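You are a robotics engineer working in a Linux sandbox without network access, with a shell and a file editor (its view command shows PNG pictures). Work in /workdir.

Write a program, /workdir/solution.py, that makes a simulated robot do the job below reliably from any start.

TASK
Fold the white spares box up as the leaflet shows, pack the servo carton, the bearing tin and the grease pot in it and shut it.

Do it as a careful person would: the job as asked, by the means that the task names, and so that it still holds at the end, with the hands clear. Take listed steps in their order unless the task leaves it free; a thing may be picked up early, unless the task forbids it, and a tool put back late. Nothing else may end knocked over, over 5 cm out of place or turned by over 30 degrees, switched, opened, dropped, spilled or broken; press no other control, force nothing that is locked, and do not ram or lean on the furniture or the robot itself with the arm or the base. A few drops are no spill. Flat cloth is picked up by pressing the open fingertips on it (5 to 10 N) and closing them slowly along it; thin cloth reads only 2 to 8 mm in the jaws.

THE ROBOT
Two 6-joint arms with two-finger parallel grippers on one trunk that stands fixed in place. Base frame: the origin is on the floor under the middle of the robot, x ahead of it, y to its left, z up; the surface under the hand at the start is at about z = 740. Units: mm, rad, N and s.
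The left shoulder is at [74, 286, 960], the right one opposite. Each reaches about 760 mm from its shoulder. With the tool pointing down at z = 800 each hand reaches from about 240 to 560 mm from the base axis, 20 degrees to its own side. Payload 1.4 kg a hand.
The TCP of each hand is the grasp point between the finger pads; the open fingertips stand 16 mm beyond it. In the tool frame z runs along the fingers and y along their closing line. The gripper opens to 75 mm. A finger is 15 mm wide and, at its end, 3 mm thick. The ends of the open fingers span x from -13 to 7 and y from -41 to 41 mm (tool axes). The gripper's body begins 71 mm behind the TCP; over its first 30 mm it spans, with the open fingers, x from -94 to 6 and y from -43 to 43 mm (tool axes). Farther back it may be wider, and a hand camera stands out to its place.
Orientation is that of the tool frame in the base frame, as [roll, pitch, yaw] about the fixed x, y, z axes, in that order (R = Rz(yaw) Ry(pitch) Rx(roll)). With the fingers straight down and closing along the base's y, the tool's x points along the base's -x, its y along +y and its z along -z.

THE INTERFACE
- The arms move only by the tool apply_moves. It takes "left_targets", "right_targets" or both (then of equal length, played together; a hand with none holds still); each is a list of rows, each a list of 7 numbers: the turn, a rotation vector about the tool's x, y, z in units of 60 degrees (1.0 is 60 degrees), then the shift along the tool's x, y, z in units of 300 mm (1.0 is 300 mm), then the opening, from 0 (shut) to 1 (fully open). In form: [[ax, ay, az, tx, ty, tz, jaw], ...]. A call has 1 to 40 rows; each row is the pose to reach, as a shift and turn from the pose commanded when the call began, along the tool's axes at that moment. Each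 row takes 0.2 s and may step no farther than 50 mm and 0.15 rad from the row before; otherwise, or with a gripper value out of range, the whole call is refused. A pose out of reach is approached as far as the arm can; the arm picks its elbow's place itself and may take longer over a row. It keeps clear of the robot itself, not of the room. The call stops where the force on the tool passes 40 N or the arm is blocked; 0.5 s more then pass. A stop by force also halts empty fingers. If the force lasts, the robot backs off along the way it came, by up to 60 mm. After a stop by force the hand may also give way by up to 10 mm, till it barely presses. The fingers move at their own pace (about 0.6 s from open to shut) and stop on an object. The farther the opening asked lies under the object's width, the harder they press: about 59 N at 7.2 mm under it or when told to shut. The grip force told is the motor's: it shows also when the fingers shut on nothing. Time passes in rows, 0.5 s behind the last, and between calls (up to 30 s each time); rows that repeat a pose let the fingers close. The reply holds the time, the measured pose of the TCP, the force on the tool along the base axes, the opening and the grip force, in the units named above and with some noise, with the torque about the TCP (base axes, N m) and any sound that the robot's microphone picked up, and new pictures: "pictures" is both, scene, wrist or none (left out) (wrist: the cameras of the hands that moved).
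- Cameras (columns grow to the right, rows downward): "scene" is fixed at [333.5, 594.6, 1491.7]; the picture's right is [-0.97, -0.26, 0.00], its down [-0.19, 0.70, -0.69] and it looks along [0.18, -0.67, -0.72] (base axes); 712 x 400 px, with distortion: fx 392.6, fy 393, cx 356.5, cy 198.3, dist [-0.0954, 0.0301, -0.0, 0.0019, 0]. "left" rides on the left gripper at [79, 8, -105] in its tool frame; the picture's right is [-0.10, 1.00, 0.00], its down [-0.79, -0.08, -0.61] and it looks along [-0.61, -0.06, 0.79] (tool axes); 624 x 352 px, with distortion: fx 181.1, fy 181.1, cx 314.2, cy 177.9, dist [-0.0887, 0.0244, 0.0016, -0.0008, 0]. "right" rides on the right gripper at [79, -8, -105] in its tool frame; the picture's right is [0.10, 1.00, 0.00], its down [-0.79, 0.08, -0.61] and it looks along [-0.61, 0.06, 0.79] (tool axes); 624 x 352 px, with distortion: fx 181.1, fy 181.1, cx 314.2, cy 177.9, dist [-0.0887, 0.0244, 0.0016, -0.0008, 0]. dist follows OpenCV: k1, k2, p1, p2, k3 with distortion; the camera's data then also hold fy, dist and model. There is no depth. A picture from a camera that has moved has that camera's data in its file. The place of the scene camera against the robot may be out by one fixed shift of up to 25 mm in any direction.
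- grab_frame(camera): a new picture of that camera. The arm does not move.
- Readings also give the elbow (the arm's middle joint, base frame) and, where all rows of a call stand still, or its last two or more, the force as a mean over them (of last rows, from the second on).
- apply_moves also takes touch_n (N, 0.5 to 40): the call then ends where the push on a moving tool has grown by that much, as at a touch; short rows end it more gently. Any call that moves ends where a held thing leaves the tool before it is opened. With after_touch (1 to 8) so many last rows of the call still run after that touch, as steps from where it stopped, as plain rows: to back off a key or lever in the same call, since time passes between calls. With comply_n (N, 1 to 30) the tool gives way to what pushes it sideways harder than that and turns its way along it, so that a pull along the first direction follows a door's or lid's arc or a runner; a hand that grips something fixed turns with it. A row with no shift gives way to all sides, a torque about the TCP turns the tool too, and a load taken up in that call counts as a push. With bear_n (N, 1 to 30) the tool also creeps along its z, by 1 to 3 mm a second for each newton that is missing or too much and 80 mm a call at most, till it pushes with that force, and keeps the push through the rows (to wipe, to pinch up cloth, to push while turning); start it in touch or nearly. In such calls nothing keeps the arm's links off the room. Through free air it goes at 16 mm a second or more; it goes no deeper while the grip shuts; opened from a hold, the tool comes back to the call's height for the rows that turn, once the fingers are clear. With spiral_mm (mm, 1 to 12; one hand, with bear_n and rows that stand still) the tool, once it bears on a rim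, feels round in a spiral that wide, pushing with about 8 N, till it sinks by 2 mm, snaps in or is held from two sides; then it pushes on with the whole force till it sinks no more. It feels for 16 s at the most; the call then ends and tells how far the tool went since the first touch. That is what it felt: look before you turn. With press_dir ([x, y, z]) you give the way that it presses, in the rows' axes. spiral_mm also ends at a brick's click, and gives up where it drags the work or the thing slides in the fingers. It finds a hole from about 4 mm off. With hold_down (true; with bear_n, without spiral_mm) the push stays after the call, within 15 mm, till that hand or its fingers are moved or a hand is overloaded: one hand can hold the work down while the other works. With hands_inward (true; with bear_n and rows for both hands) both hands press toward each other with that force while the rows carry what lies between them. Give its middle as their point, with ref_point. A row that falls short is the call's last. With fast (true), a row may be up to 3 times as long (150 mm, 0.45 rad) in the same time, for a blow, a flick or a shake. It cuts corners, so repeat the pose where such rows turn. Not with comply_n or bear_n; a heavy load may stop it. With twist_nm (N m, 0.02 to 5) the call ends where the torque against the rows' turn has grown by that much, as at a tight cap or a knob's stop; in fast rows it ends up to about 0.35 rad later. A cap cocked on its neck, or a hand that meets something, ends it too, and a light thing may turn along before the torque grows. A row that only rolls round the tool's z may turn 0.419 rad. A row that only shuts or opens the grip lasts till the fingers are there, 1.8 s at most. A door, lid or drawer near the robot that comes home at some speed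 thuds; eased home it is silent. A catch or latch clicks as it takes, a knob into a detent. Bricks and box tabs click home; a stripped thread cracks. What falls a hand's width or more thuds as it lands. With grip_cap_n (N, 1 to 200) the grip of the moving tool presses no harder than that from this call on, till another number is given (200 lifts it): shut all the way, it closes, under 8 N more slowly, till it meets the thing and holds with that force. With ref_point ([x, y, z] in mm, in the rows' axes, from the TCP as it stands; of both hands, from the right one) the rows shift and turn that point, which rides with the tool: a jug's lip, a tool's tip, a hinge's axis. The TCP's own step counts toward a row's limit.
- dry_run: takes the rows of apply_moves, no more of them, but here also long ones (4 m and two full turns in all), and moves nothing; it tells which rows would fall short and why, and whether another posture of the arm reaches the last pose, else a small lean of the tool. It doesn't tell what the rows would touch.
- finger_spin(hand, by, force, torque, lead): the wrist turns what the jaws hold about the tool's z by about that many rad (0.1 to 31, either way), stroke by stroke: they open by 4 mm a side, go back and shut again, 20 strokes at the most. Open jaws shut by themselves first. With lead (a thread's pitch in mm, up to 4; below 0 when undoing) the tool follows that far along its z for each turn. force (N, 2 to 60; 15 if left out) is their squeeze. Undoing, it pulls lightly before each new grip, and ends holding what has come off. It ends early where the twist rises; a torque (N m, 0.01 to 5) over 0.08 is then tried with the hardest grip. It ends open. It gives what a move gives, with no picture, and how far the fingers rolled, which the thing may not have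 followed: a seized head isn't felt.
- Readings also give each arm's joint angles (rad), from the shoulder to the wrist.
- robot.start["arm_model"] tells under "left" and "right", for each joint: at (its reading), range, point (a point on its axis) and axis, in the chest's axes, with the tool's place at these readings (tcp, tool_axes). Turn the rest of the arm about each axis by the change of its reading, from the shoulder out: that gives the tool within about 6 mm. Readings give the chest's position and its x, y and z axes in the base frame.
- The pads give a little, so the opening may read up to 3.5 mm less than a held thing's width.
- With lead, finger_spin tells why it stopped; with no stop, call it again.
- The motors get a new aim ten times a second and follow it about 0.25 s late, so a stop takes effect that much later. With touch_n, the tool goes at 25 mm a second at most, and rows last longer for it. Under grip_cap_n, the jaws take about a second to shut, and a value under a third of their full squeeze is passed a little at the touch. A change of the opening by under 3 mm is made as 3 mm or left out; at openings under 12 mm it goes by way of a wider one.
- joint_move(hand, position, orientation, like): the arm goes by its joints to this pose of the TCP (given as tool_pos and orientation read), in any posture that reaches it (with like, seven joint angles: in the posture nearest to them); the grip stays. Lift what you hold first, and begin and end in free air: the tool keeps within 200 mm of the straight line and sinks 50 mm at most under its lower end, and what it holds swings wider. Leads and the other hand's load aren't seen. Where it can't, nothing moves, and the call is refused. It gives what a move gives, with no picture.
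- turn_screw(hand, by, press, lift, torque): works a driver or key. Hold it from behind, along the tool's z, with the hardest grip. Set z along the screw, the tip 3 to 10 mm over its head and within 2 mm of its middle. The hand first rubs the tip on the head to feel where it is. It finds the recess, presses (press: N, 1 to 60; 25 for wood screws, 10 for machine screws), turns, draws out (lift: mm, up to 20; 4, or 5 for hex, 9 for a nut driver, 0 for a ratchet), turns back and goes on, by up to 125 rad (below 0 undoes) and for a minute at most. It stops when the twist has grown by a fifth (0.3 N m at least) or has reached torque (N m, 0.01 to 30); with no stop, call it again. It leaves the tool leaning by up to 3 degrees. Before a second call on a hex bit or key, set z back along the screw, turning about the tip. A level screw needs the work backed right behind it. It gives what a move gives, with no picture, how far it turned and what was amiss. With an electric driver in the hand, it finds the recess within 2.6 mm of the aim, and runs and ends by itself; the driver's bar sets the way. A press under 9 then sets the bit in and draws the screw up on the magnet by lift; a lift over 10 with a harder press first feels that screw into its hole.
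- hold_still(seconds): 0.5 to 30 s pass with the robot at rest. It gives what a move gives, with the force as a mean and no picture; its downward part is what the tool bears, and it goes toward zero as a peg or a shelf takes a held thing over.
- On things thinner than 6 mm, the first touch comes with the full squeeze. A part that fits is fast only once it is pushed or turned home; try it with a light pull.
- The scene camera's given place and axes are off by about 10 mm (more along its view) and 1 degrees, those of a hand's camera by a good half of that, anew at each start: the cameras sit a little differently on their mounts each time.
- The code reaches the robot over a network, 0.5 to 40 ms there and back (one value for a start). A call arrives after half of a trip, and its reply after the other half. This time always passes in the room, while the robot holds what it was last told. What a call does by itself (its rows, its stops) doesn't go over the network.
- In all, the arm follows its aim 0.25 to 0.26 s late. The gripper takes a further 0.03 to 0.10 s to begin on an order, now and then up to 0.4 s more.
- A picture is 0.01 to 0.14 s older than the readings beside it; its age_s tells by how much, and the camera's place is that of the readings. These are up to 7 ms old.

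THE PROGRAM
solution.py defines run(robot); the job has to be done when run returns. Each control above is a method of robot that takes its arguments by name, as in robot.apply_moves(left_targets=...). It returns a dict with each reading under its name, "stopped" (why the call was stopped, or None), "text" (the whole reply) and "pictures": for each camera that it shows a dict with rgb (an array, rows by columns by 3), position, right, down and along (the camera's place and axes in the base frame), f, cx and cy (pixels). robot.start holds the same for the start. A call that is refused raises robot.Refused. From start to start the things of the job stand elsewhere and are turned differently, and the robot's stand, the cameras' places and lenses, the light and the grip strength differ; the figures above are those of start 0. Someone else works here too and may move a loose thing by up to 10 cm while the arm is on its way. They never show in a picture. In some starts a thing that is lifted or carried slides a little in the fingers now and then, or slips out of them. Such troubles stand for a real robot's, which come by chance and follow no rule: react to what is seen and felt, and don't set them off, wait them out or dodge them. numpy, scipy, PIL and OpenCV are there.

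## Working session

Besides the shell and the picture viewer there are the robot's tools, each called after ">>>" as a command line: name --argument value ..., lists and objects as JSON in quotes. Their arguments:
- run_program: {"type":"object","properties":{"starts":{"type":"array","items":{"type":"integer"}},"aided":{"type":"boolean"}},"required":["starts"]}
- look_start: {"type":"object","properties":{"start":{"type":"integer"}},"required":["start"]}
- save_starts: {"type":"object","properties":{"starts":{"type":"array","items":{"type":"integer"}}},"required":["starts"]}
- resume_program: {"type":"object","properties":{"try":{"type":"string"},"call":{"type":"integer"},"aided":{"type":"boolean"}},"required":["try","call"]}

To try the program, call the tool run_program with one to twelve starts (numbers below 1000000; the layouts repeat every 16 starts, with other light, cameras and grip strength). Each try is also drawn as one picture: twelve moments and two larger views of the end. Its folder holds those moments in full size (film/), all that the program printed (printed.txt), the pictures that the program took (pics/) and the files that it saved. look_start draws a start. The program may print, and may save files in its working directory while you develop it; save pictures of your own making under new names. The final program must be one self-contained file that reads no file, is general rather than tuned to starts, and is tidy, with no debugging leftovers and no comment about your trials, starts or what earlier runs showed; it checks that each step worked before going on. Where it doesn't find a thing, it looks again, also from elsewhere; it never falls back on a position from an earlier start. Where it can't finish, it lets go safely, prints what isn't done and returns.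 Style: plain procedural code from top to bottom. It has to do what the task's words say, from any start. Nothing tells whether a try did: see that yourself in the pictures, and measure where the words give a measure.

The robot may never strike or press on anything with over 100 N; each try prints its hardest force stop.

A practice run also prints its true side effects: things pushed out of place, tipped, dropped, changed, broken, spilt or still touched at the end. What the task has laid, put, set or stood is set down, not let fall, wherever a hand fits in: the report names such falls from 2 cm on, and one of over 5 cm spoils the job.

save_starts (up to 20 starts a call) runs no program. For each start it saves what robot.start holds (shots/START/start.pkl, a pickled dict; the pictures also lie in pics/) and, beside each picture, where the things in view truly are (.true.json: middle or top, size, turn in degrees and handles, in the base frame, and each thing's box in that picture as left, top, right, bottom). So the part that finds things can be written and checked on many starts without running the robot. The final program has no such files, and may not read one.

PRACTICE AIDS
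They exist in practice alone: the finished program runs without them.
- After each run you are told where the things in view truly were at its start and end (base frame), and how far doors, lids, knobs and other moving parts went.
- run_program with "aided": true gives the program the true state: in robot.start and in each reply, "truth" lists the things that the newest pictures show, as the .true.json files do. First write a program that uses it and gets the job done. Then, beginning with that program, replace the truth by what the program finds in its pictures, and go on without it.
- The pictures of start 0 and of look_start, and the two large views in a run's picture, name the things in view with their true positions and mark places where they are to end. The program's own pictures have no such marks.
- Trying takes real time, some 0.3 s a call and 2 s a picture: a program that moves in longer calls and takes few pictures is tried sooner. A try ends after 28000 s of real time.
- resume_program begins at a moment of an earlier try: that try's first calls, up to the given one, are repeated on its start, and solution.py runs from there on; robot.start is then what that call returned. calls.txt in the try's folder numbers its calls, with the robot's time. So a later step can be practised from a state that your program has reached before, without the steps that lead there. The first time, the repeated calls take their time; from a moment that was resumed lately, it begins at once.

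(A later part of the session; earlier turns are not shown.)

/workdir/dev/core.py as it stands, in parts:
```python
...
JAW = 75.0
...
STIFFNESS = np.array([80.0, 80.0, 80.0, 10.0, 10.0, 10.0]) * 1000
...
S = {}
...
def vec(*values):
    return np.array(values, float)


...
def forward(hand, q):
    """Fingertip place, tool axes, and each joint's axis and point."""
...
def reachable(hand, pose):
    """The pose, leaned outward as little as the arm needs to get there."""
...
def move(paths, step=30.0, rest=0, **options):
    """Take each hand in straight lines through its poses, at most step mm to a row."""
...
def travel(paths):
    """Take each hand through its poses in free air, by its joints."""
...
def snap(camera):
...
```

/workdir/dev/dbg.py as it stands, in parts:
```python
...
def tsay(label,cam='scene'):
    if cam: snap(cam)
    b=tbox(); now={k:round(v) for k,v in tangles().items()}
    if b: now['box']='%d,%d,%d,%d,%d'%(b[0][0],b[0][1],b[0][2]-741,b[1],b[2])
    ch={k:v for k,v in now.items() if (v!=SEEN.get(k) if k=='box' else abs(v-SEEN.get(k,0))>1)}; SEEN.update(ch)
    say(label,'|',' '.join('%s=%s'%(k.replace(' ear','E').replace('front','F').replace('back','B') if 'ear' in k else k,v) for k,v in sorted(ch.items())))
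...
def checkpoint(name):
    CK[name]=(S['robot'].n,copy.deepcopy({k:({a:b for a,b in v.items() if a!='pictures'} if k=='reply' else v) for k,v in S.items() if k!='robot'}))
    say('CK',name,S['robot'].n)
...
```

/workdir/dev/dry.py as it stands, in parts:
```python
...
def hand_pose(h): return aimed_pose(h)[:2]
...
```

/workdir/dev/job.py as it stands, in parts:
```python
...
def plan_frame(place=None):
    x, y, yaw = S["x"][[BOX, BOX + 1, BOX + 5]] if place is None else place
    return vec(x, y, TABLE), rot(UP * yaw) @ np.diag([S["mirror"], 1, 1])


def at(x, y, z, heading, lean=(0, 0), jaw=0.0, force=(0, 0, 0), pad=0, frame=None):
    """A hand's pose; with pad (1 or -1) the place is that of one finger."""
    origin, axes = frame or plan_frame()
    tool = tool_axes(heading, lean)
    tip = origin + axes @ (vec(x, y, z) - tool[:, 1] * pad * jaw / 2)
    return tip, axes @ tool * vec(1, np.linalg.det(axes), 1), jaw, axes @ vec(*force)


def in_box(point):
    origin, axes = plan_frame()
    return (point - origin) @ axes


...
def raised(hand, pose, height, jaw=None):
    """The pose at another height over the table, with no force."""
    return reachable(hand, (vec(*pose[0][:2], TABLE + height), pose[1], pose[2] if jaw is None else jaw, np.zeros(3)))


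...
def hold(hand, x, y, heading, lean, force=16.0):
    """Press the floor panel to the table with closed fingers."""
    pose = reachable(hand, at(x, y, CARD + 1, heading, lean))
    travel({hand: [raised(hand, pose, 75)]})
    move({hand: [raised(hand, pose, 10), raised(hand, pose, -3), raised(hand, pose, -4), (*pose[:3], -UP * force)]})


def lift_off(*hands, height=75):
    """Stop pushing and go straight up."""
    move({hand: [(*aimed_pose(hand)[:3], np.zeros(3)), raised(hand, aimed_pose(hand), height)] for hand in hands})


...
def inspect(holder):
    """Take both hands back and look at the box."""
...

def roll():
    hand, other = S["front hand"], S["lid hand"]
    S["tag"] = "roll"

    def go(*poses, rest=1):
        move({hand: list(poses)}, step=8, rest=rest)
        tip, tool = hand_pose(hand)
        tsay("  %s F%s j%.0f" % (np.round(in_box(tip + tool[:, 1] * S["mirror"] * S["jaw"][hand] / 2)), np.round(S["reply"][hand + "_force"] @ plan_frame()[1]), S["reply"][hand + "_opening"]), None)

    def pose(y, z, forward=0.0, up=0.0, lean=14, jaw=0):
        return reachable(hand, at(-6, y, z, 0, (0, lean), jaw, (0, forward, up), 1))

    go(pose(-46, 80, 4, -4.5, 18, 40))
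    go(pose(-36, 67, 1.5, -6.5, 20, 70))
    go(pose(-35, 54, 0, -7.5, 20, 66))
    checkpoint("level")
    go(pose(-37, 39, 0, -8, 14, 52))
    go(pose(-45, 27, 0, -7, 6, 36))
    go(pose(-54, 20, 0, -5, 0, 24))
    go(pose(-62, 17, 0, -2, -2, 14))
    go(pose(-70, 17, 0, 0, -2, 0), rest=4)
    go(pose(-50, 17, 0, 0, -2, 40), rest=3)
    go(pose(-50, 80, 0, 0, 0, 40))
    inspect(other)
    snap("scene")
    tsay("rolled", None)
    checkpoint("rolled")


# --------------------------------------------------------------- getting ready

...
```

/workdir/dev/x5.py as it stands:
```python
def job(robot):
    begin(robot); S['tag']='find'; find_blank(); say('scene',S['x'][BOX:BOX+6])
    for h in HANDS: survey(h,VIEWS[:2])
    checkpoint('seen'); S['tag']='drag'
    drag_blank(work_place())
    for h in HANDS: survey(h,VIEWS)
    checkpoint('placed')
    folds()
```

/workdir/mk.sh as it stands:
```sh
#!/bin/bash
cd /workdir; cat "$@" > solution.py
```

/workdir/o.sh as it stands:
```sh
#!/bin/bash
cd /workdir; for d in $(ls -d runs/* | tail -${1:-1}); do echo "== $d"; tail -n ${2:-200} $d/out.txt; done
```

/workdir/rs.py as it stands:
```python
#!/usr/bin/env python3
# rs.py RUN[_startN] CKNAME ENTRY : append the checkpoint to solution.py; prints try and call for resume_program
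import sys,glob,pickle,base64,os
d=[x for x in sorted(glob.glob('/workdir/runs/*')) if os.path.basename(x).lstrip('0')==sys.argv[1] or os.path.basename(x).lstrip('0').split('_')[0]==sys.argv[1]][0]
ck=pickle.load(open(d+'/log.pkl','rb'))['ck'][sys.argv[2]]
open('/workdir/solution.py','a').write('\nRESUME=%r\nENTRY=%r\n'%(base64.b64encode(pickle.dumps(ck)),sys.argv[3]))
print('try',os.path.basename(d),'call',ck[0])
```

```bash
cd /workdir; sed -n 340,366p dev/core.py; cat runs/026_start0/out.txt; python3 dev/mv.py - 0 20 a; cat dev/mv.py dev/view.py dev/dry.py
```

```text
            rows = np.cumsum([0] + [max(np.linalg.norm(b[0] - a[0]) / 38, np.linalg.norm(rotvec(a[1].T @ b[1])) / 0.115)
                                    + 1e-6 for a, b in zip(way, way[1:])])
            for f in np.interp(np.linspace(0, rows[-1], int(np.ceil(rows[-1])) + 1)[1:], rows, shares):
                tracks[hand].append((q + f * (goal - q), jaw + f * (pose[2] - jaw), np.zeros(3)))
            q, jaw = goal, pose[2]
    count = max(map(len, tracks.values()))
    play({hand: track + track[-1:] * (count - len(track)) for hand, track in tracks.items()})


def settle(hand, within=1.0):
    """In free air: nudge the joints that friction left off their aim."""
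    for _ in range(3):
        aim, q = S["aim"][hand], read_joints(hand)
        if np.linalg.norm(forward(hand, aim)[0] - forward(hand, q)[0]) < within:
            return
        lead = S["drift"][hand] * DEADBAND
        off = aim - q
        lead = np.where(np.abs(off) < 0.001, lead, np.where(off * lead > 0, lead + off, np.sign(off) * DEADBAND * 0.9))
        pose = forward(hand, aim + lead)[:2]
        rows = {hand + "_targets": [row(S["sent"][hand], pose, S["jaw"][hand])] * 2}
        S["reply"] = S["robot"].apply_moves(**rows)
        S["sent"][hand], S["drift"][hand] = pose, lead / DEADBAND
        note("settle", S["reply"])


# ------------------------------------------------------------------ vision

  down [117.7   0.5] [-0.7, -0.3, 5.7]
  edge [107.5   1.1] [4.6, -6.4, 6.3]
  pried [50.3 78.4] [1.7, 0.4, -0.7] 72 | BE+=73 BE-=80 box=383,13,0,22,0 FE+=79 FE-=73 side+=69 side-=71
  freed | 
  [ -9. -94.  77.] F[-0. -0. -1.] j0 | 
  [ -6. -31.  87.] F[-2. -1.  0.] j0 | 
CK front up 146
  [-10. -31.  71.] F[-3.  1.  0.] j40 | 
  [-12. -35.  47.] F[-1.  0.  1.] j70 | 
  [-11. -39.  31.] F[ 1. -0. -0.] j67 | 
CK level 149
  [ -8. -45.  15.] F[-2. -1.  1.] j52 | 
  [ -8. -48.   8.] F[-2. -1.  0.] j36 | 
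  [ -7. -54.   7.] F[-1. -1.  1.] j24 | 
  [ -7. -62.   9.] F[-2. -0. -0.] j14 | 
  [ -8. -71.  10.] F[0. 0. 0.] j0 | 
  [-10. -51.  11.] F[-0.  0. -1.] j40 | 
  [ -7. -50.  76.] F[-1.  1. -1.] j40 | 
rolled | 
CK rolled 162
0 front t230 | l [-14  26  75] aim[-14  25  75] F[-1  2  1] gap5 j0 | r [  10 -149  107] aim[  10 -148  110] F[3 0 0] gap6 j75 {'back ear-': 80, 'back ear+': 79, 'side-': 71, 'front ear+': 79, 'side+': 68, 'front ear-': 73}  
1 front t233 | l [-15  26   0] aim[-14  25   4] F[ 0 -3 12] gap83 j0 | r [  10 -149  107] aim[  10 -148  110] F[3 0 0] gap6 j75 {'back ear-': 80, 'side-': 71, 'back ear+': 73, 'side+': 69, 'front ear-': 73, 'front ear+': 79}  
2 front t234 | l [-14  26   0] aim[-14  25   4] F[ 1 -2 12] gap83 j0 | r [  -1 -163   73] aim[   0 -162   75] F[3 0 0] gap5 j56 {'back ear-': 80, 'side-': 71, 'back ear+': 73, 'side+': 69, 'front ear-': 73, 'front ear+': 79}  
3 front t236 | l [-14  26   0] aim[-14  25   4] F[ 1 -2 12] gap83 j0 | r [  -2 -165    6] aim[   0 -162    7] F[-1  0  6] gap19 j56 {'back ear-': 80, 'side-': 71, 'back ear+': 73, 'front ear-': 73, 'side+': 69, 'front ear+': 79}  
4 front t237 | l [-14  24   1] aim[-14  25   4] F[ 0  1 13] gap61 j0 | r [  -2 -152    7] aim[   0 -153    7] F[ 2 -8  6] gap38 j57 {'back ear-': 80, 'side-': 71, 'back ear+': 73, 'front ear-': 73, 'front ear+': 79, 'side+': 69}  
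5 front t239 | l [-14  24   1] aim[-14  25   4] F[ 0  2 14] gap60 j0 | r [  -3 -152   14] aim[   0 -153   15] F[ 0 -8 -2] gap44 j57 {'front': 2, 'back ear-': 80, 'side-': 71, 'back ear+': 73, 'front ear-': 73, 'front ear+': 79, 'side+': 69}  
6 front t240 | l [-14  24   1] aim[-14  25   4] F[ 1  2 12] gap60 j0 | r [  -3 -151   23] aim[   0 -152   23] F[ 1 -6  0] gap42 j57 {'inner': 3, 'top': 3, 'front': 5, 'back ear-': 80, 'side-': 71, 'back ear+': 73, 'front ear-': 73, 'front ear+': 79, 'side+': 69}  
7 front t241 | l [-14  25   1] aim[-14  25   4] F[-1  3 14] gap60 j0 | r [  -3 -150   31] aim[   0 -151   31] F[ 0 -6 -1] gap41 j57 {'inner': 5, 'top': 6, 'front': 7, 'back ear-': 80, 'side-': 71, 'back ear+': 73, 'front ear-': 73, 'front ear+': 79, 'side+': 69}  
8 front t243 | l [-14  25   1] aim[-14  25   4] F[ 0  2 14] gap60 j0 | r [  -3 -147   39] aim[   0 -148   39] F[ 1 -6  0] gap40 j57 {'inner': 7, 'top': 8, 'front': 10, 'back ear-': 80, 'side-': 71, 'back ear+': 73, 'front ear-': 73, 'front ear+': 79, 'side+': 69}  
9 front t244 | l [-14  25   1] aim[-14  25   4] F[ 1  1 12] gap60 j0 | r [  -7 -113   51] aim[   0 -146   47] F[1 0 0] gap14 j56 {'back ear-': 80, 'front ear-': 73, 'side-': 71, 'front ear+': 79, 'back ear+': 73, 'side+': 69}  
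10 front t246 | l [-14  25   1] aim[-14  25   4] F[ 1  0 12] gap60 j0 | r [  -3 -111   62] aim[   0 -142   55] F[ 2 -1  0] gap10 j56 {'back ear-': 80, 'front ear-': 73, 'side-': 71, 'front ear+': 79, 'back ear+': 73, 'side+': 69}  
11 front t247 | l [-14  25   1] aim[-14  25   4] F[-1  2 13] gap60 j0 | r [  -5 -107   67] aim[   0 -137   63] F[-1 -1 -2] gap13 j56 {'back ear-': 80, 'front ear-': 73, 'side-': 71, 'front ear+': 79, 'back ear+': 73, 'side+': 69}  
12 front t248 | l [-14  25   1] aim[-14  25   4] F[ 0  1 13] gap60 j0 | r [  -4 -101   77] aim[   0 -132   71] F[ 1  0 -1] gap10 j56 {'back ear-': 80, 'front ear-': 73, 'side-': 71, 'front ear+': 79, 'back ear+': 73, 'side+': 69}  
13 front t250 | l [-14  25   1] aim[-14  25   4] F[ 0  1 12] gap60 j0 | r [ -3 -95  86] aim[   0 -125   79] F[ 2  0 -1] gap10 j56 {'back ear-': 80, 'side-': 71, 'front ear-': 73, 'back ear+': 73, 'front ear+': 79, 'side+': 69}  
14 front t251 | l [-15  26   0] aim[-14  25   4] F[ 1 -1 12] gap83 j0 | r [   0 -160   91] aim[   0 -161   94] F[3 0 0] gap8 j56 {'back ear-': 80, 'side-': 71, 'back ear+': 73, 'side+': 69, 'front ear-': 73, 'front ear+': 79}  
15 front t257 | l [-15  26   0] aim[-14  25   4] F[ 1 -2 12] gap83 j0 | r [ -9 -92  77] aim[  -6 -114   74] F[ 0  0 -1] gap12 j0 {'back ear-': 80, 'front ear-': 73, 'side-': 71, 'back ear+': 73, 'front ear+': 79, 'side+': 69}  
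16 front t259 | l [-15  26   0] aim[-14  25   4] F[ 2 -2 13] gap83 j0 | r [ -6 -30  88] aim[ -6 -52  82] F[-2 -1  0] gap5 j0 {'back ear-': 80, 'side-': 71, 'back ear+': 73, 'front ear-': 73, 'front ear+': 79, 'side+': 69}  
17 roll t260 | l [-15  26   0] aim[-14  25   4] F[ 1 -2 14] gap83 j0 | r [-10 -49  63] aim[ -6 -65  74] F[-3  1  0] gap6 j40 {'back ear-': 80, 'front ear-': 73, 'side-': 71, 'front ear+': 79, 'back ear+': 73, 'side+': 69}  
18 roll t262 | l [-15  26   0] aim[-14  25   4] F[ 1 -2 13] gap83 j0 | r [-12 -68  34] aim[ -6 -69  55] F[-1  0  1] gap6 j70 {'front ear-': 73, 'back ear-': 80, 'front ear+': 79, 'side-': 71, 'back ear+': 73, 'side+': 69}  
19 roll t263 | l [-15  26   0] aim[-14  25   4] F[ 0 -1 13] gap83 j0 | r [-11 -71  19] aim[ -6 -66  43] F[1 0 0] gap8 j67 {'front ear-': 73, 'back ear-': 80, 'front ear+': 79, 'side-': 71, 'back ear+': 73, 'side+': 69}  
# mv.py RUN first last : per move: each hand's place in the box frame, aim, force, sent-read gap
import sys
from view import *
exec(open('/workdir/dev/job.py').read())
exec(open('/workdir/dev/dbg.py').read().split('def run(')[0].replace('def note','def _note'))
L=load(None if sys.argv[1]=='-' else sys.argv[1]); M=[e for e in L if e['kind']=='move']
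for i,e in list(enumerate(M))[int(sys.argv[2]):int(sys.argv[3]) if len(sys.argv)>3 else None]:
    S['x']=e['x']; r=S['reply']=e['reply']; A=plan_frame()[1]; o='%d %s t%.0f'%(i,e['tag'],r['clock'])
    for h in HANDS:
        if h+'_tool_pos' not in r: continue
        q=read_joints(h); t,T=forward(h,true_joints(h,q))[:2]; a=forward(h,true_joints(h,e['aim'][h]))[0]
        o+=' | %s %s aim%s F%s gap%.0f j%.0f'%(h[0],np.round(in_box(t)).astype(int),np.round(in_box(a)).astype(int),np.round(r[h+'_force']@A).astype(int),np.linalg.norm(e['sent'][h][0]-read_pose(h,r)[0]),r[h+'_opening'])
    print(o,{k:round(v) for k,v in tangles(r.get('truth')).items() if abs(v)>1.5} if 'a' in sys.argv[4:] else '',r.get('sound',''),r['stopped'] or '')
import sys,pickle,glob,os
sys.path.insert(0,'/workdir/dev')
import numpy as np,cv2
import core
from core import *
np.set_printoptions(precision=1,suppress=True,linewidth=170)
core.note=lambda *a:None
def load(n=None):
    ds=sorted(glob.glob('/workdir/runs/*'),key=lambda d:int(os.path.basename(d).split('_')[0]))
    d=ds[-1] if n is None else [x for x in ds if str(n) in (os.path.basename(x).lstrip('0'),os.path.basename(x).lstrip('0').split('_')[0])][0]
    D=pickle.load(open(d+'/log.pkl','rb')); S.update(D['S']); return D['log']
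def shots(L):
    out=[]
    for i,e in enumerate(L):
        if e['kind']=='snap':
            s=dict(e['shot']); s['smooth']=cv2.GaussianBlur(s['rgb'].astype(np.float32),(0,0),.7); s['i']=i; s['tag']=e['tag']; s['x0']=e['x']; s['cov0']=e['cov']; s['truth']=e['reply'].get('truth')
            s['x1']=L[i+1]['x'] if i+1<len(L) and L[i+1]['kind']=='fit' else None
            s['more']=L[i+1]['more'] if s['x1'] is not None else None
            out.append(s)
    return out
def draw(s,x=None,z=1,crop=None,gamma=.75):
    im=(255*(s['rgb']/255.)**gamma).astype(np.uint8)
    im=cv2.resize(im,None,fx=z,fy=z,interpolation=cv2.INTER_CUBIC)
    if x is not None:
        v=silhouette(s,x)
        if len(v['points']):
            o,f=find_edges(s,v,np.full(len(v['points']),2.5))
            for p,g in zip(v['pixels'],f&(np.abs(o)<1)): cv2.circle(im,tuple(np.round(((p+.5)*z-.5)*16).astype(int)),14,(0,255,0) if g else (255,0,0),-1,shift=4)
    if crop is not None: im=im[int(crop[1]*z):int(crop[3]*z),int(crop[0]*z):int(crop[2]*z)].copy()
    if s['camera']!='scene': im=im[::-1,::-1].copy()
    cv2.putText(im,'%s %s'%(s.get('k',''),s['tag'] or ''),(4,14),0,.45,(255,255,0),1)
    return im
def sheet(ims,cols,name='a'):
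    h=max(i.shape[0] for i in ims); w=max(i.shape[1] for i in ims); rows=-(-len(ims)//cols)
    W=np.zeros((rows*h,cols*w,3),np.uint8)
    for k,i in enumerate(ims): W[k//cols*h:k//cols*h+i.shape[0],k%cols*w:k%cols*w+i.shape[1]]=i
    cv2.imwrite('/workdir/pics/%s.png'%name,W[...,::-1])
def boxcrop(s,w=200,h=170):
    c=project(s,camera_pose('scene',s,s['x0']),box_frame(s['x0'])[0]+[0,0,40]); u=int(np.clip(c[0]-w/2,0,712-w)); v=int(np.clip(c[1]-h/2,0,400-h)); return (u,v,u+w,v+h)
if __name__=='__main__':
    # view.py run sel [o] : sel = python slice or comma list of shot numbers; o = overlay
    L=load(None if sys.argv[1]=='-' else sys.argv[1]); SS=shots(L)
    for k,s in enumerate(SS): s['k']=k
    if len(sys.argv)==2:
        print(' | '.join('%d %s %s %s'%(s['k'],s['camera'][0],s['tag'],s['more'] or '') for s in SS)); sys.exit()
    sel=[s for part in sys.argv[2].split(',') for s in (eval('SS[%s]'%part) if ':' in part else [SS[int(part)]])]
    opt=sys.argv[3] if len(sys.argv)>3 else ''
    if 's' in opt: sel=[s for s in sel if s['camera']=='scene']
    if 'w' in opt: sel=[s for s in sel if s['camera']!='scene']
    big=2 if 'b' in opt else 1
    ims=[]
    for s in sel:
        x=(s['x1'] if s['x1'] is not None else s['x0']) if 'o' in opt else None
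        if s['camera']=='scene': ims.append(draw(s,x,1.6*big,boxcrop(s,200 if 's' in opt else 290,170 if 's' in opt else 165)))
        else: ims.append(draw(s,x,.75*big))
    sheet(ims,max(1,(4 if 's' in opt else 3)//big+(big==2 and 's' not in opt)))
# offline clearance check: dry.py 'code' [x y yaw mirror]
import sys,pickle,collections
import numpy as np
np.set_printoptions(precision=1,suppress=True,linewidth=170)
src=''.join(open('/workdir/dev/%s.py'%n).read() for n in ('core','job'))
exec(src); NCORE=open('/workdir/dev/core.py').read().count('\n')
st=pickle.load(open('/workdir/shots/8/start.pkl','rb'))
class R: start=st
begin(R)
nop=lambda *a,**k:None
cheat=note=say=tsay=checkpoint=settle=resync=nop
look=lambda *a:100
class DD(dict):
    def __missing__(s,k): return 0.0 if 'opening' in k else np.zeros(3)
S['reply']=DD(); S['robot'].hold_still=nop
def tangles(): return {}
def read_joints(h,r=None): return S['aim'][h]
def hand_pose(h): return aimed_pose(h)[:2]
NM=['tip','finger','fback','body','cyl','cam','stick','j5','wrist','fore']; RAD=np.array([4,12,14,18,31,17,7,49,53,40.])
def spheres(h,q,jaw):
    tip,Rm,ax,P=forward(h,q); out=[]
    T=lambda *v:tip+Rm@vec(*v)
    for s in(-1,1):
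        out+=[(0,T(0,s*(jaw/2+1),-4)),(1,T(-10,s*(jaw/2+2),-35)),(2,T(-8,s*(jaw/2+8),-70)),(2,T(-45,s*(jaw/2+8),-68)),(2,T(-80,s*(jaw/2+8),-80))]
        out+=[(3,T(x,s*25,-105)) for x in(-12,-44,-76)]
    out+=[(4,T(-44,0,-z)) for z in(125,155,185)]
    out+=[(5,T(86,8*SIDE[h],-131))]+[(6,T(-44+130*f,8*SIDE[h]*f,-165+34*f)) for f in(.4,.6,.8)]
    out+=[(7,P[4]),(8,P[3]),(8,(P[3]+P[4])/2)]
    e=P[2]; u=unit(P[3]-e); n=np.cross(u,ax[2])
    out+=[(9,P[3]+(e-P[3])*f+n*60*f*.8) for f in(.15,.3,.45,.6)]
    return np.array([k for k,_ in out]),np.array([p for _,p in out])
def plate(frames,name,p):
    o,A=frames[name]; l=(p-o)@A; ol=PANELS[name][3].astype(np.float32)
    d=np.array([max(0,-cv2.pointPolygonTest(ol,(float(a),float(b)),True)) for a,b in l[:,:2]])
    return np.hypot(d,l[:,2])-1.5
REP=collections.OrderedDict(); ROWS=collections.Counter()
def rec(k,v,w):
    d=REP.setdefault(S.get('tag'),{})
    if k not in d or v<d[k][0]:
        f=sys._getframe(2); ch=[]
        while f and f.f_code.co_name!='<module>':
            if f.f_code.co_name not in('play','move','travel','go'): ch.append('%s:%d'%(f.f_code.co_name,f.f_lineno-NCORE))
            f=f.f_back
        d[k]=(v,w+('@'+'<'.join(ch[:2]) if k!='far' and v<15 else ''))
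def play(tracks,**o):
    fr=panel_frames(S['x']); n=max(map(len,tracks.values())); ROWS[S.get('tag')]+=n+2.5
    for i in range(n):
        for h,t in tracks.items(): S['aim'][h],S['jaw'][h],S['push'][h]=t[i]
        sp={h:spheres(h,S['aim'][h],S['jaw'][h]) for h in HANDS}
        (k,p),(k2,p2)=sp['left'],sp['right']; d=np.linalg.norm(p[:,None]-p2,axis=2)-RAD[k][:,None]-RAD[k2]
        a,b=np.unravel_index(d.argmin(),d.shape); rec('arms',d.min(),NM[k[a]]+'/'+NM[k2[b]])
        def led(h):
            q=S['aim'][h]; tip,_,ax,P=forward(h,q); return q+np.cross(ax,tip-P)@S['push'][h]/STIFFNESS*1.07
        (k,p),(k2,p2)=[spheres(h,led(h),S['jaw'][h]) for h in HANDS]; d=np.linalg.norm(p[:,None]-p2,axis=2)-RAD[k][:,None]-RAD[k2]
        a,b=np.unravel_index(d.argmin(),d.shape); rec('arms',d.min(),'C:'+NM[k[a]]+'/'+NM[k2[b]])
        for h,kk,pp in (('left',k,p),('right',k2,p2)):
            q=led(h); lo,hi=S['model'][h]['range'].T; m=np.minimum(q-lo,hi-q)+.05; rec('joint',100*m.min(),'C:%s%d'%(h[0],m.argmin()+1))
            d=np.hypot(np.maximum(pp[:,0]-160,0),np.maximum(pp[:,2]-875,0))-RAD[kk]; d[kk==9]=999; rec('beam',d.min(),'C:'+h[0]+NM[kk[d.argmin()]])
        for h in tracks:
            k,p=sp[h]; q=S['aim'][h]; lo,hi=S['model'][h]['range'].T; m=np.minimum(q-lo,hi-q); rec('joint',100*m.min(),'%s%d'%(h[0],m.argmin()+1))
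            d=np.hypot(np.maximum(p[:,0]-160,0),np.maximum(p[:,2]-875,0))-RAD[k]; d[k==9]=999; rec('beam',d.min(),h[0]+NM[k[d.argmin()]])
            d=p[:,0]+RAD[k]-.3*(p[:,2]-740); rec('far',-d.max(),h[0]+NM[k[d.argmax()]])
            d=(p[:,2]-740-RAD[k]); d[k==0]=99; rec('table',d.min(),h[0]+NM[k[d.argmin()]])
            for name in PANELS:
                if abs(fr[name][1][2,2])<.999 or fr[name][0][2]>745:
                    d=plate(fr,name,p)-RAD[k]
                    if d.min()<6: rec(h[0]+':'+name,d.min(),NM[k[d.argmin()]])
def report():
    for t,d in REP.items(): print('%-11s %3.0fs'%(t,ROWS[t]*.2),' '.join('%s=%d(%s)'%(k,v,w) for k,(v,w) in d.items() if v<{'arms':40,'joint':25,'beam':40,'table':8}.get(k,99)))
if __name__=='__main__':
    x,y,yaw,m=[float(v) for v in sys.argv[2:6]] if len(sys.argv)>2 else (380,30,20,1)
    S['mirror']=m=int(m); S['lid hand'],S['front hand']=HANDS[::m]
    S['x'][[BOX,BOX+1,BOX+5]]=x,y*m,np.radians(yaw if m>0 else 180-yaw)
    for h in HANDS: p=parked(h); S['aim'][h]=joints_for(h,p,home_joints(h,p[0]))
    snap=nop
    def setf(**k):
        for n,v in k.items():
            for c in CREASES:
                if c.rstrip('+-')==n.replace('_',' '): expect(c,v,1)
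    try: exec(sys.argv[1])
    except Trouble as e:
        import traceback; print('TROUBLE',e,[(f.name,f.lineno-src.count('\n',0,src.index("# ------------------------------------------------------------ the job's"))+2) for f in traceback.extract_tb(e.__traceback__)][2:])
    report()
```

```bash
cd /workdir; cat runs/025_start0/out.txt; ls runs/025_start0 runs/025_start0/film
```

```text
  down [117.1   0. ] [-2.6, 0.0, 6.4]
  edge [105.8   1.2] [4.0, -6.9, 5.1]
  pried [37.2 91.8] [1.1, -0.2, -0.2] 78 | BE+=72 BE-=80 box=389,17,0,21,0 front=12 FE+=79 FE-=73 side+=83 side-=71
  freed | 
  [  -8. -103.   85.] F[-1. -2.  1.] j0 | front=66 FE+=85 FE-=80 inner=9 top=10
  [ -9. -52.  85.] F[-5. -5.  0.] j0 | front=94 FE+=130 FE-=101 inner=13 top=19
CK front up 150
  [ -8. -37.  82.] F[ 0. -4.  2.] j25 | FE+=140 FE-=108 top=36
  [ -8. -23.  75.] F[ 0. -1. 10.] j49 | FE+=130 FE-=111 inner=11 side-=78 top=53
  [ -7. -22.  74.] F[-3. -1. 17.] j52 | FE+=128
CK level 153
  [ -7. -27.  66.] F[-2. -1. 18.] j46 | FE+=118 inner=13 side-=81 top=62
  [ -7. -36.  58.] F[-3. -2. 19.] j36 | front=92 FE+=114 inner=28 side-=83 top=58
  [ -7. -46.  56.] F[-1. -1. 17.] j26 | inner=38 top=53
  [ -6. -53.  56.] F[ 0. -0. 16.] j15 | inner=32 top=58
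  [ -6. -65.  56.] F[ 0.  0. 16.] j0 | FE+=109 FE-=107 inner=25 top=63
  [ -6. -60.  56.] F[-1. -2. 14.] j40 | 
  [ -6. -60.  77.] F[-1. -2. -1.] j40 | front=82 FE+=88 FE-=88 inner=20 side-=79 top=39
rolled | box=391,16,0,21,0 front=51 FE+=79 FE-=77 inner=18 top=34
CK rolled 166
runs/025_start0:
calls.txt
film
film.png
log.pkl
out.txt
pics
printed.txt
solution.py

runs/025_start0/film:
00_146s.png
01_154s.png
02_163s.png
03_184s.png
04_194s.png
05_206s.png
06_218s.png
07_230s.png
08_242s.png
09_271s.png
10_285s.png
11_285s.png
```

```bash
cd /workdir; python3 dev/mv.py 25 3 20 a | sed -E "s/\| l [^|]*\|/|/; s/'(back|front) ear.': [0-9]+,? ?//g; s/'side.': [0-9]+,? ?//g"; echo; python3 dev/mv.py 24 0 200 a | grep ' front t' | sed -E "s/\| l [^|]*\|/|/; s/'(back|front) ear.': [0-9]+,? ?//g; s/'side.': [0-9]+,? ?//g" | head -20
```

```text
3 front t235 | r [  -3 -164    6] aim[   0 -162    7] F[-2  1  6] gap18 j56 {}  
4 front t237 | r [  -3 -150    7] aim[   0 -153    7] F[ 1 -8  5] gap36 j57 {}  
5 front t238 | r [  -3 -150   12] aim[   0 -153   13] F[-1 -7 -2] gap42 j57 {'front': 2, }  
6 front t240 | r [  -3 -149   18] aim[   0 -153   19] F[ 1 -7  0] gap43 j57 {'inner': 2, 'top': 2, 'front': 4, }  
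7 front t241 | r [  -3 -149   26] aim[   0 -152   25] F[ 1 -6  0] gap42 j57 {'inner': 4, 'top': 4, 'front': 6, }  
8 front t242 | r [  -3 -147   31] aim[   0 -151   31] F[-1 -7 -1] gap42 j57 {'inner': 5, 'top': 6, 'front': 7, }  
9 front t244 | r [  -3 -146   37] aim[   0 -149   37] F[ 0 -6 -1] gap42 j57 {'inner': 6, 'top': 7, 'front': 9, }  
10 front t245 | r [  -3 -143   44] aim[   0 -147   43] F[ 0 -6  0] gap41 j57 {'inner': 8, 'top': 9, 'front': 11, }  
11 front t246 | r [  -3 -140   50] aim[   0 -145   49] F[-1 -6  0] gap41 j57 {'inner': 10, 'top': 11, 'front': 13, }  
12 front t248 | r [  -3 -137   57] aim[   0 -142   55] F[-1 -6  0] gap40 j57 {'inner': 12, 'top': 13, 'front': 16, }  
13 front t249 | r [  -3 -133   64] aim[   0 -139   61] F[ 0 -6  0] gap39 j57 {'inner': 12, 'top': 13, 'front': 20, }  
14 front t251 | r [  -3 -128   71] aim[   0 -135   67] F[ 1 -6  1] gap37 j56 {'inner': 12, 'top': 13, 'front': 25, }  
15 front t252 | r [  -3 -121   80] aim[   0 -130   73] F[-1 -6  1] gap35 j56 {'inner': 12, 'top': 13, 'front': 30, }  
16 front t253 | r [  -3 -114   87] aim[   0 -125   79] F[ 2 -5  2] gap32 j56 {'inner': 12, 'top': 13, 'front': 36, }  
17 front t255 | r [ -5 -82  99] aim[   0 -119   85] F[ 1 -1  0] gap7 j56 {'front': 12, }  
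18 front t257 | r [   0 -159  101] aim[   0 -161  101] F[ 1  0 -1] gap5 j56 {'front': 12, }  
19 front t263 | r [  -8 -101   86] aim[  -6 -114   74] F[-1 -2  1] gap15 j0 {'inner': 9, 'top': 10, 'front': 66, }  

42 front t230 | r [  10 -149  107] aim[  10 -148  110] F[2 0 0] gap6 j75 {}  
43 front t233 | r [  10 -149  107] aim[  10 -148  110] F[2 1 0] gap6 j75 {}  
44 front t234 | r [  -1 -163   74] aim[   0 -162   75] F[4 0 0] gap3 j56 {}  
45 front t236 | r [  -3 -164    6] aim[   0 -162    7] F[0 1 6] gap19 j56 {}  
46 front t237 | r [  -3 -150    8] aim[   0 -153    7] F[ 1 -9  4] gap38 j57 {}  
47 front t238 | r [  -4 -149   13] aim[   0 -153   13] F[ 0 -6 -2] gap44 j57 {'front': 2, }  
48 front t240 | r [  -4 -149   18] aim[   0 -153   19] F[ 1 -8  0] gap45 j57 {'inner': 2, 'top': 2, 'front': 4, }  
49 front t241 | r [  -3 -148   26] aim[   0 -152   25] F[ 0 -8  0] gap44 j57 {'inner': 4, 'top': 4, 'front': 6, }  
50 front t243 | r [  -3 -147   33] aim[   0 -151   31] F[ 1 -7  0] gap44 j57 {'inner': 6, 'top': 6, 'front': 7, }  
51 front t244 | r [  -4 -145   38] aim[   0 -149   37] F[ 0 -7  0] gap44 j57 {'inner': 7, 'top': 8, 'front': 9, }  
52 front t245 | r [  -3 -142   45] aim[   0 -147   43] F[ 0 -7 -1] gap43 j57 {'inner': 9, 'top': 10, 'front': 11, }  
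53 front t247 | r [  -3 -139   52] aim[   0 -145   49] F[ 1 -6  0] gap41 j57 {'inner': 11, 'top': 12, 'front': 14, }  
54 front t248 | r [  -3 -135   59] aim[   0 -142   55] F[-1 -6  0] gap40 j57 {'inner': 12, 'top': 13, 'front': 16, }  
55 front t250 | r [  -3 -132   65] aim[   0 -139   61] F[ 0 -5  0] gap40 j57 {'inner': 12, 'top': 14, 'front': 20, }  
56 front t251 | r [  -3 -127   72] aim[   0 -135   67] F[-1 -6  1] gap39 j57 {'inner': 12, 'top': 14, 'front': 25, }  
57 front t253 | r [  -1 -161   80] aim[   0 -161   81] F[ 0  1 -1] gap9 j56 {'front': 5, }  
58 front t257 | r [  -1 -164   53] aim[   0 -160   45] F[ 0 -7  1] gap32 j0 {'inner': 9, 'top': 10, 'front': 21, }  
59 front t258 | r [   0 -139   81] aim[   0 -135   72] F[-1 -5  3] gap29 j0 {'inner': 14, 'top': 16, 'front': 36, }  
60 front t260 | r [  -1 -106   99] aim[   0 -105   86] F[-1 -5  5] gap22 j0 {'inner': 14, 'top': 18, 'front': 57, }  
61 front t262 | r [ -1 -69 106] aim[  0 -78  92] F[-2 -1  2] gap12 j0 {'inner': 9, 'top': 14, 'front': 82, }  
```

```bash
cd /workdir
python3 - <<'E'
import re
s=open('dev/job.py').read()
a=s.index('def roll():'); b=s.index('# --------------------------------------------------------------- getting ready')
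new='''def steer(hand, poses, within=3.0, most=5.0, tries=3):
    """Follow poses against a load, adding the force that each miss shows to be lacking."""
    extra = np.zeros(3)
    for tip, tool, jaw, force in poses:
        for _ in range(tries):
            move({hand: [(tip, tool, jaw, force + extra)]}, step=8, rest=1)
            miss = tip - hand_pose(hand)[0]
            now, _, axes, points = forward(hand, S["aim"][hand])
            levers = np.cross(axes, now - points)
            tsay("  miss %s F%s j%.0f" % (np.round(miss @ plan_frame()[1]), np.round((force + extra) @ plan_frame()[1], 1), S["reply"][hand + "_opening"]), None)
            extra = extra + 0.8 * np.linalg.solve(levers.T @ (levers / STIFFNESS[:, None]), miss)
            extra *= min(1.0, most / (np.linalg.norm(extra) + 1e-9))
            if np.linalg.norm(miss) < within:
                break


def roll():
    hand, other = S["front hand"], S["lid hand"]
    S["tag"] = "roll"
    hold(other, -14, 25, 0, (0, -25))

    def pose(wall, bend, forward, down, lean, jaw=None, off=0):
        a, b, c = np.radians([wall, wall + 0.55 * bend, wall + bend])
        y, z = (vec(-74.1, 1.5) + 50.9 * vec(-np.cos(a), np.sin(a)) + 7 * vec(-np.cos(b), np.sin(b))
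                + 38 * vec(-np.cos(c), np.sin(c)) - (1.5 + off) * vec(np.sin(c), np.cos(c)))
        jaw = min(JAW, (y + 77) / np.cos(np.radians(lean))) if jaw is None else jaw
        return reachable(hand, at(-6, y, z, 0, (0, lean), jaw, (0, forward, -down), 1))

    first = pose(51, 52, 0, 0, 25, 0, 15)
    travel({hand: [raised(hand, first, 125)]})
    move({hand: [first]})
    steer(hand, [pose(62, 56, 0.7, 0.5, 22, 0), pose(76, 64, 1, 1.5, 20, 40), pose(86, 78, 0.6, 3.5, 20, 72), pose(88, 92, 0, 5, 20, 72)], 4)
    snap("scene"), snap(hand), snap(other)
    checkpoint("level")
    steer(hand, [pose(82, 105, -1, 5.5, 20, 66), pose(84, 120, -0.5, 6, 17), pose(87, 135, 0, 6, 12), pose(88, 150, 0, 5, 6), pose(90, 165, 0, 3, 0)], 4, tries=2)
    snap("scene"), snap(hand), snap(other)
    move({hand: [pose(90, 178, 0, 0, 0, 0)]}, step=3, rest=5)
    tsay("squeezed %s" % S["reply"][hand + "_opening"], None)
    move({hand: [pose(90, 150, 0, 0, 0, 45)]}, rest=3)
    lift_off(hand, height=80)
    inspect(other)
    snap("scene")
    tsay("rolled", None)
    checkpoint("rolled")


'''
s=s[:a]+new+s[b:]
open('dev/job.py','w').write(s)
E
python3 dev/dry.py 'setf(side=75,front_ear=79,back_ear=79); travel({h:[ready(h)] for h in HANDS}); roll()'; ./mk.sh dev/core.py dev/job.py dev/x5.py dev/dbg.py && ./rs.py 25 rolled roll
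```

```text
None          2s far=-497(rfback)
roll         25s arms=31(j5/j5) far=-497(rfback) l:back ear+=-1(fback@hold:59<roll:267)
try 025_start0 call 166
```

>>> resume_program --try "025_start0" --call 166 --aided true

```text
start 0: the program ran to its end; ended at 322 s after 38 calls; force stops 0; side effects: none; picture: runs/027_start0/film.png
truly, at the start (base frame, mm): white spares box middle [419.0, -33.0, 741.0], turned 28.0 degrees; servo carton middle [520.0, -328.0, 750.0], turned 93.0 degrees; white spares box inside top [418.0, -31.0, 743.0], turned 28.0 degrees; bearing tin middle [435.0, -281.0, 749.0], turned -64.0 degrees; grease pot middle [580.0, -243.0, 750.0], turned -107.0 degrees; white spares box left back ear middle [269.0, -1.0, 741.0], turned to 0.0 degrees (shut 90.0, open 0.0); white spares box left lid wing middle [231.0, 90.0, 741.0], turned to 0.0 degrees (shut 90.0, open 0.0); white spares box back wall middle [372.0, 55.0, 741.0], turned to -0.0 degrees (shut 90.0, open 0.0); white spares box lid middle [326.0, 138.0, 741.0], turned to -0.0 degrees (shut 90.0, open 0.0); white spares box left front ear middle [364.0, -177.0, 741.0], turned to -0.0 degrees (shut 90.0, open 0.0); white spares box left side middle [316.0, -89.0, 741.0], turned to 0.0 degrees (shut 90.0, open 0.0); white spares box lid flap middle [284.0, 217.0, 741.0], turned to 0.0 degrees (shut 90.0, open 0.0); white spares box right lid wing middle [418.0, 191.0, 741.0], turned to 0.0 degrees (shut 90.0, open 0.0); white spares box right back ear middle [475.0, 110.0, 741.0], turned to 0.0 degrees (shut 90.0, open 0.0); white spares box wall top middle [480.0, -146.0, 741.0], turned to -0.0 degrees (shut 90.0, open 0.0); white spares box inner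 wall middle [494.0, -171.0, 741.0], turned to -0.0 degrees (shut 90.0, open 0.0)
truly, at the end (base frame, mm): white spares box middle [392.0, 13.0, 742.0], turned 21.0 degrees; servo carton middle [520.0, -328.0, 750.0], turned 93.0 degrees; white spares box inside top [392.0, 15.0, 743.0], turned 21.0 degrees; bearing tin middle [435.0, -281.0, 749.0], turned -64.0 degrees; grease pot middle [580.0, -243.0, 750.0], turned -107.0 degrees; white spares box wall top middle [430.0, -84.0, 785.0], turned to 46.6 degrees (shut 90.0, open 0.0); white spares box inner wall middle [421.0, -62.0, 798.0], turned to 57.9 degrees (shut 90.0, open 0.0); white spares box front wall middle [425.0, -70.0, 762.0], turned to 52.4 degrees (shut 90.0, open 0.0); white spares box lid middle [322.0, 195.0, 742.0], turned to -0.0 degrees (shut 90.0, open 0.0); white spares box right front ear middle [484.0, -33.0, 772.0], turned to 79.1 degrees (shut 90.0, open 0.0); white spares box right back ear middle [429.0, 113.0, 772.0], turned to 72.2 degrees (shut 90.0, open 0.0); white spares box back wall middle [356.0, 106.0, 742.0], turned to 0.0 degrees (shut 90.0, open 0.0); white spares box left back ear middle [301.0, 59.0, 772.0], turned to 80.4 degrees (shut 90.0, open 0.0); white spares box left front ear middle [356.0, -83.0, 772.0], turned to 78.7 degrees (shut 90.0, open 0.0); white spares box right lid wing middle [420.0, 236.0, 742.0], turned to 0.1 degrees (shut 90.0, open 0.0); white spares box left lid wing middle [222.0, 159.0, 742.0], turned to 0.1 degrees (shut 90.0, open 0.0)
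truly, parts that move: white spares box left back ear turns from 90 (shut) to 0 (open) degrees: 0 at the start, 0 to 80.5 on the way, 80.4 at the end; white spares box left lid wing turns from 90 (shut) to 0 (open) degrees: 0 at the start, 0 to 0.1 on the way, 0.1 at the end; white spares box back wall turns from 90 (shut) to 0 (open) degrees: -0 at the start, -0 to 0.2 on the way, 0 at the end; white spares box lid turns from 90 (shut) to 0 (open) degrees: -0 at the start, -0.2 to -0 on the way, -0 at the end; white spares box left front ear turns from 90 (shut) to 0 (open) degrees: -0 at the start, -0 to 115.2 on the way, 78.7 at the end; white spares box left side turns from 90 (shut) to 0 (open) degrees: 0 at the start, 0 to 89 on the way, 78.4 at the end; white spares box lid flap turns from 90 (shut) to 0 (open) degrees: 0 at the start, 0 to 0.1 on the way, 0.1 at the end; white spares box right lid wing turns from 90 (shut) to 0 (open) degrees: 0 at the start, 0 to 0.1 on the way, 0.1 at the end
```

```bash
cd /workdir; ./o.sh; python3 dev/view.py - 0:6; python3 dev/mv.py - 0 99 | tail -22 | cut -c1-150 | head -5
```

```text
== runs/027_start0
  miss [ 3. -2.  4.] F[-0.   0.7 -0.5] j0 | BE+=72 BE-=80 box=393,13,0,21,0 front=66 FE+=82 FE-=82 inner=19 side+=76 side-=74 top=36
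  miss [ 3. -2.  4.] F[0.4 0.2 0.6] j0 | 
  miss [ 2. -2.  2.] F[ 0.7 -0.3  1.6] j0 | 
  miss [-1.  2. -5.] F[ 0.9 -0.4  1.1] j40 | front=73 FE+=84 FE-=84 inner=21 top=41
  miss [-2.  0. -2.] F[ 0.8  0.2 -0.4] j40 | inner=23 top=44
  miss [-3. -0. -4.] F[ 0.6 -0.  -3. ] j72 | front=84 FE+=96 FE-=99 inner=29 top=46
  miss [-3. -3. -1.] F[ 0.3  0.2 -4.1] j72 | front=87 FE+=100 FE-=104
  miss [-3. -4. -0.] F[-0.  -0.3 -4.3] j72 | FE+=102 inner=31 side-=76
  miss [-4. -4. -5.] F[-0.4 -1.6 -5.5] j72 | front=92 FE+=109 FE-=113 inner=35 side+=79 side-=78
  miss [-4. -4. -4.] F[-0.7 -1.9 -6.7] j72 | 
  miss [-4. -5. -3.] F[-1.1 -2.4 -7.5] j72 | FE+=111 FE-=115 side-=80
CK level 184
  miss [-4. -9. -6.] F[ 0.  -1.  -5.5] j67 | inner=38 side+=81
  miss [-4. -7. -2.] F[-0.4 -2.1 -6.6] j67 | front=90 FE+=108 FE-=113 side+=84 side-=84 top=54
  miss [-4.  5.  1.] F[-0.9 -2.7 -7. ] j41 | front=87 FE+=89 FE-=89 inner=58 side+=86 side-=86 top=67
  miss [-4.  5.  4.] F[-1.3 -2.  -6.8] j41 | top=71
  miss [2. 0. 7.] F[-1.7 -0.9 -6.1] j37 | side+=88 side-=88 top=82
  miss [2. 0. 7.] F[-1.7 -1.2 -4.2] j37 | 
  miss [2. 1. 2.] F[-1.6 -1.4 -1.2] j29 | inner=66 top=84
  miss [ 2.  1. -2.] F[-1.4 -1.3  1.2] j21 | front=89 inner=76 top=88
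squeezed 8.8 | box=393,14,0,21,0 inner=111 top=69
rolled | box=392,13,1,21,0 front=52 FE+=79 FE-=79 inner=58 top=47
CK rolled 204
7 roll t296 | l [-14  26   0] aim[-14  25   4] F[ 0 -1 14] gap84 j0 | r [ -4 -76  82] aim[ -6 -75  76] F[ 1 -1  1] gap10 j40   
8 roll t296 | l [-14  26   0] aim[-14  25   4] F[ 2 -1 13] gap84 j0 | r [ -4 -75  78] aim[ -6 -75  76] F[-2  0  1] gap10 j40   
9 roll t298 | l [-14  26   0] aim[-14  25   4] F[ 1 -2 14] gap84 j0 | r [ -3 -71  61] aim[ -6 -71  57] F[0 1 4] gap21 j72   
10 roll t299 | l [-14  26   0] aim[-14  25   4] F[ 2 -1 14] gap84 j0 | r [ -3 -68  58] aim[ -6 -71  57] F[-1  1  4] gap23 j72   
11 roll t300 | l [-14  26   0] aim[-14  25   4] F[ 2 -1 13] gap84 j0 | r [ -3 -67  57] aim[ -6 -71  57] F[-1  1  4] gap25 j72   
```

View /workdir/pics/a.png

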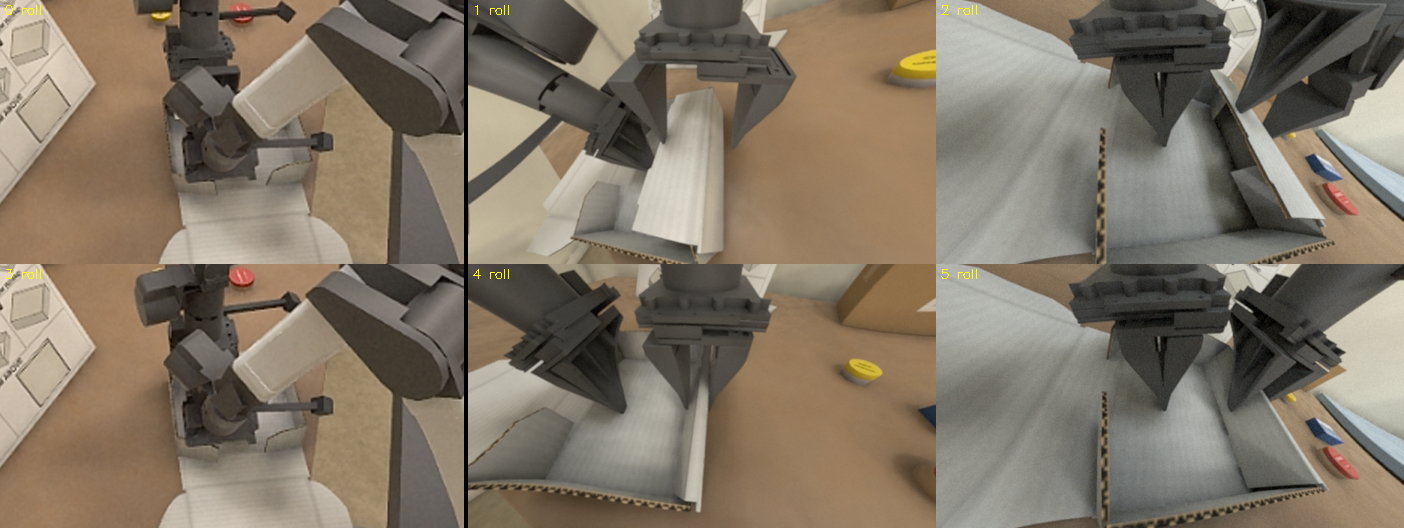

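```bash
cd /workdir; cat > dev/x8.py <<'E'
def probe():
    hand, other = S["front hand"], S["lid hand"]
    def pose(wall, bend, forward, down, lean, jaw=None, off=0):
        a, b, c = np.radians([wall, wall + 0.55 * bend, wall + bend])
        y, z = (vec(-74.1, 1.5) + 50.9 * vec(-np.cos(a), np.sin(a)) + 7 * vec(-np.cos(b), np.sin(b))
                + 38 * vec(-np.cos(c), np.sin(c)) - (1.5 + off) * vec(np.sin(c), np.cos(c)))
        jaw = min(JAW, (y + 77) / np.cos(np.radians(lean))) if jaw is None else jaw
        return reachable(hand, at(-6, y, z, 0, (0, lean), jaw, (0, forward, -down), 1))
    def go(p, **o):
        move({hand: [p]}, step=6, rest=3, **o)
        tip, tool = hand_pose(hand)
        tsay("  %s F%s j%.1f g%.0f" % (np.round(in_box(tip)), np.round(S["reply"][hand + "_force"] @ plan_frame()[1]), S["reply"][hand + "_opening"], S["reply"][hand + "_grip_force"]), None)
    for p in [pose(85, 108, -2, 7, 18, 60), pose(86, 122, -1, 6.5, 15), pose(88, 137, -0.5, 5, 10), pose(89, 150, 0, 3, 5)]: go(p)
    for jaw in (21, 17.5, 14, 10.5):
        go(at(-6, -76 + jaw / 2, 17, 0, (0, 0), jaw, (0, 0, -2)))
    snap(other)
    for down in (8, 15, 22):
        go(at(-6, -71, 17, 0, (0, 0), 10.5, (0, 0, -down)))
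    snap(other)
    for jaw in (14, 17.5, 25):
        go(at(-6, -76 + jaw / 2, 14, 0, (0, 0), jaw, (0, 0, -3)))
    snap(other)
E
./mk.sh dev/core.py dev/job.py dev/x5.py dev/x8.py dev/dbg.py && ./rs.py 27 level probe
```

```text
try 027_start0 call 184
```

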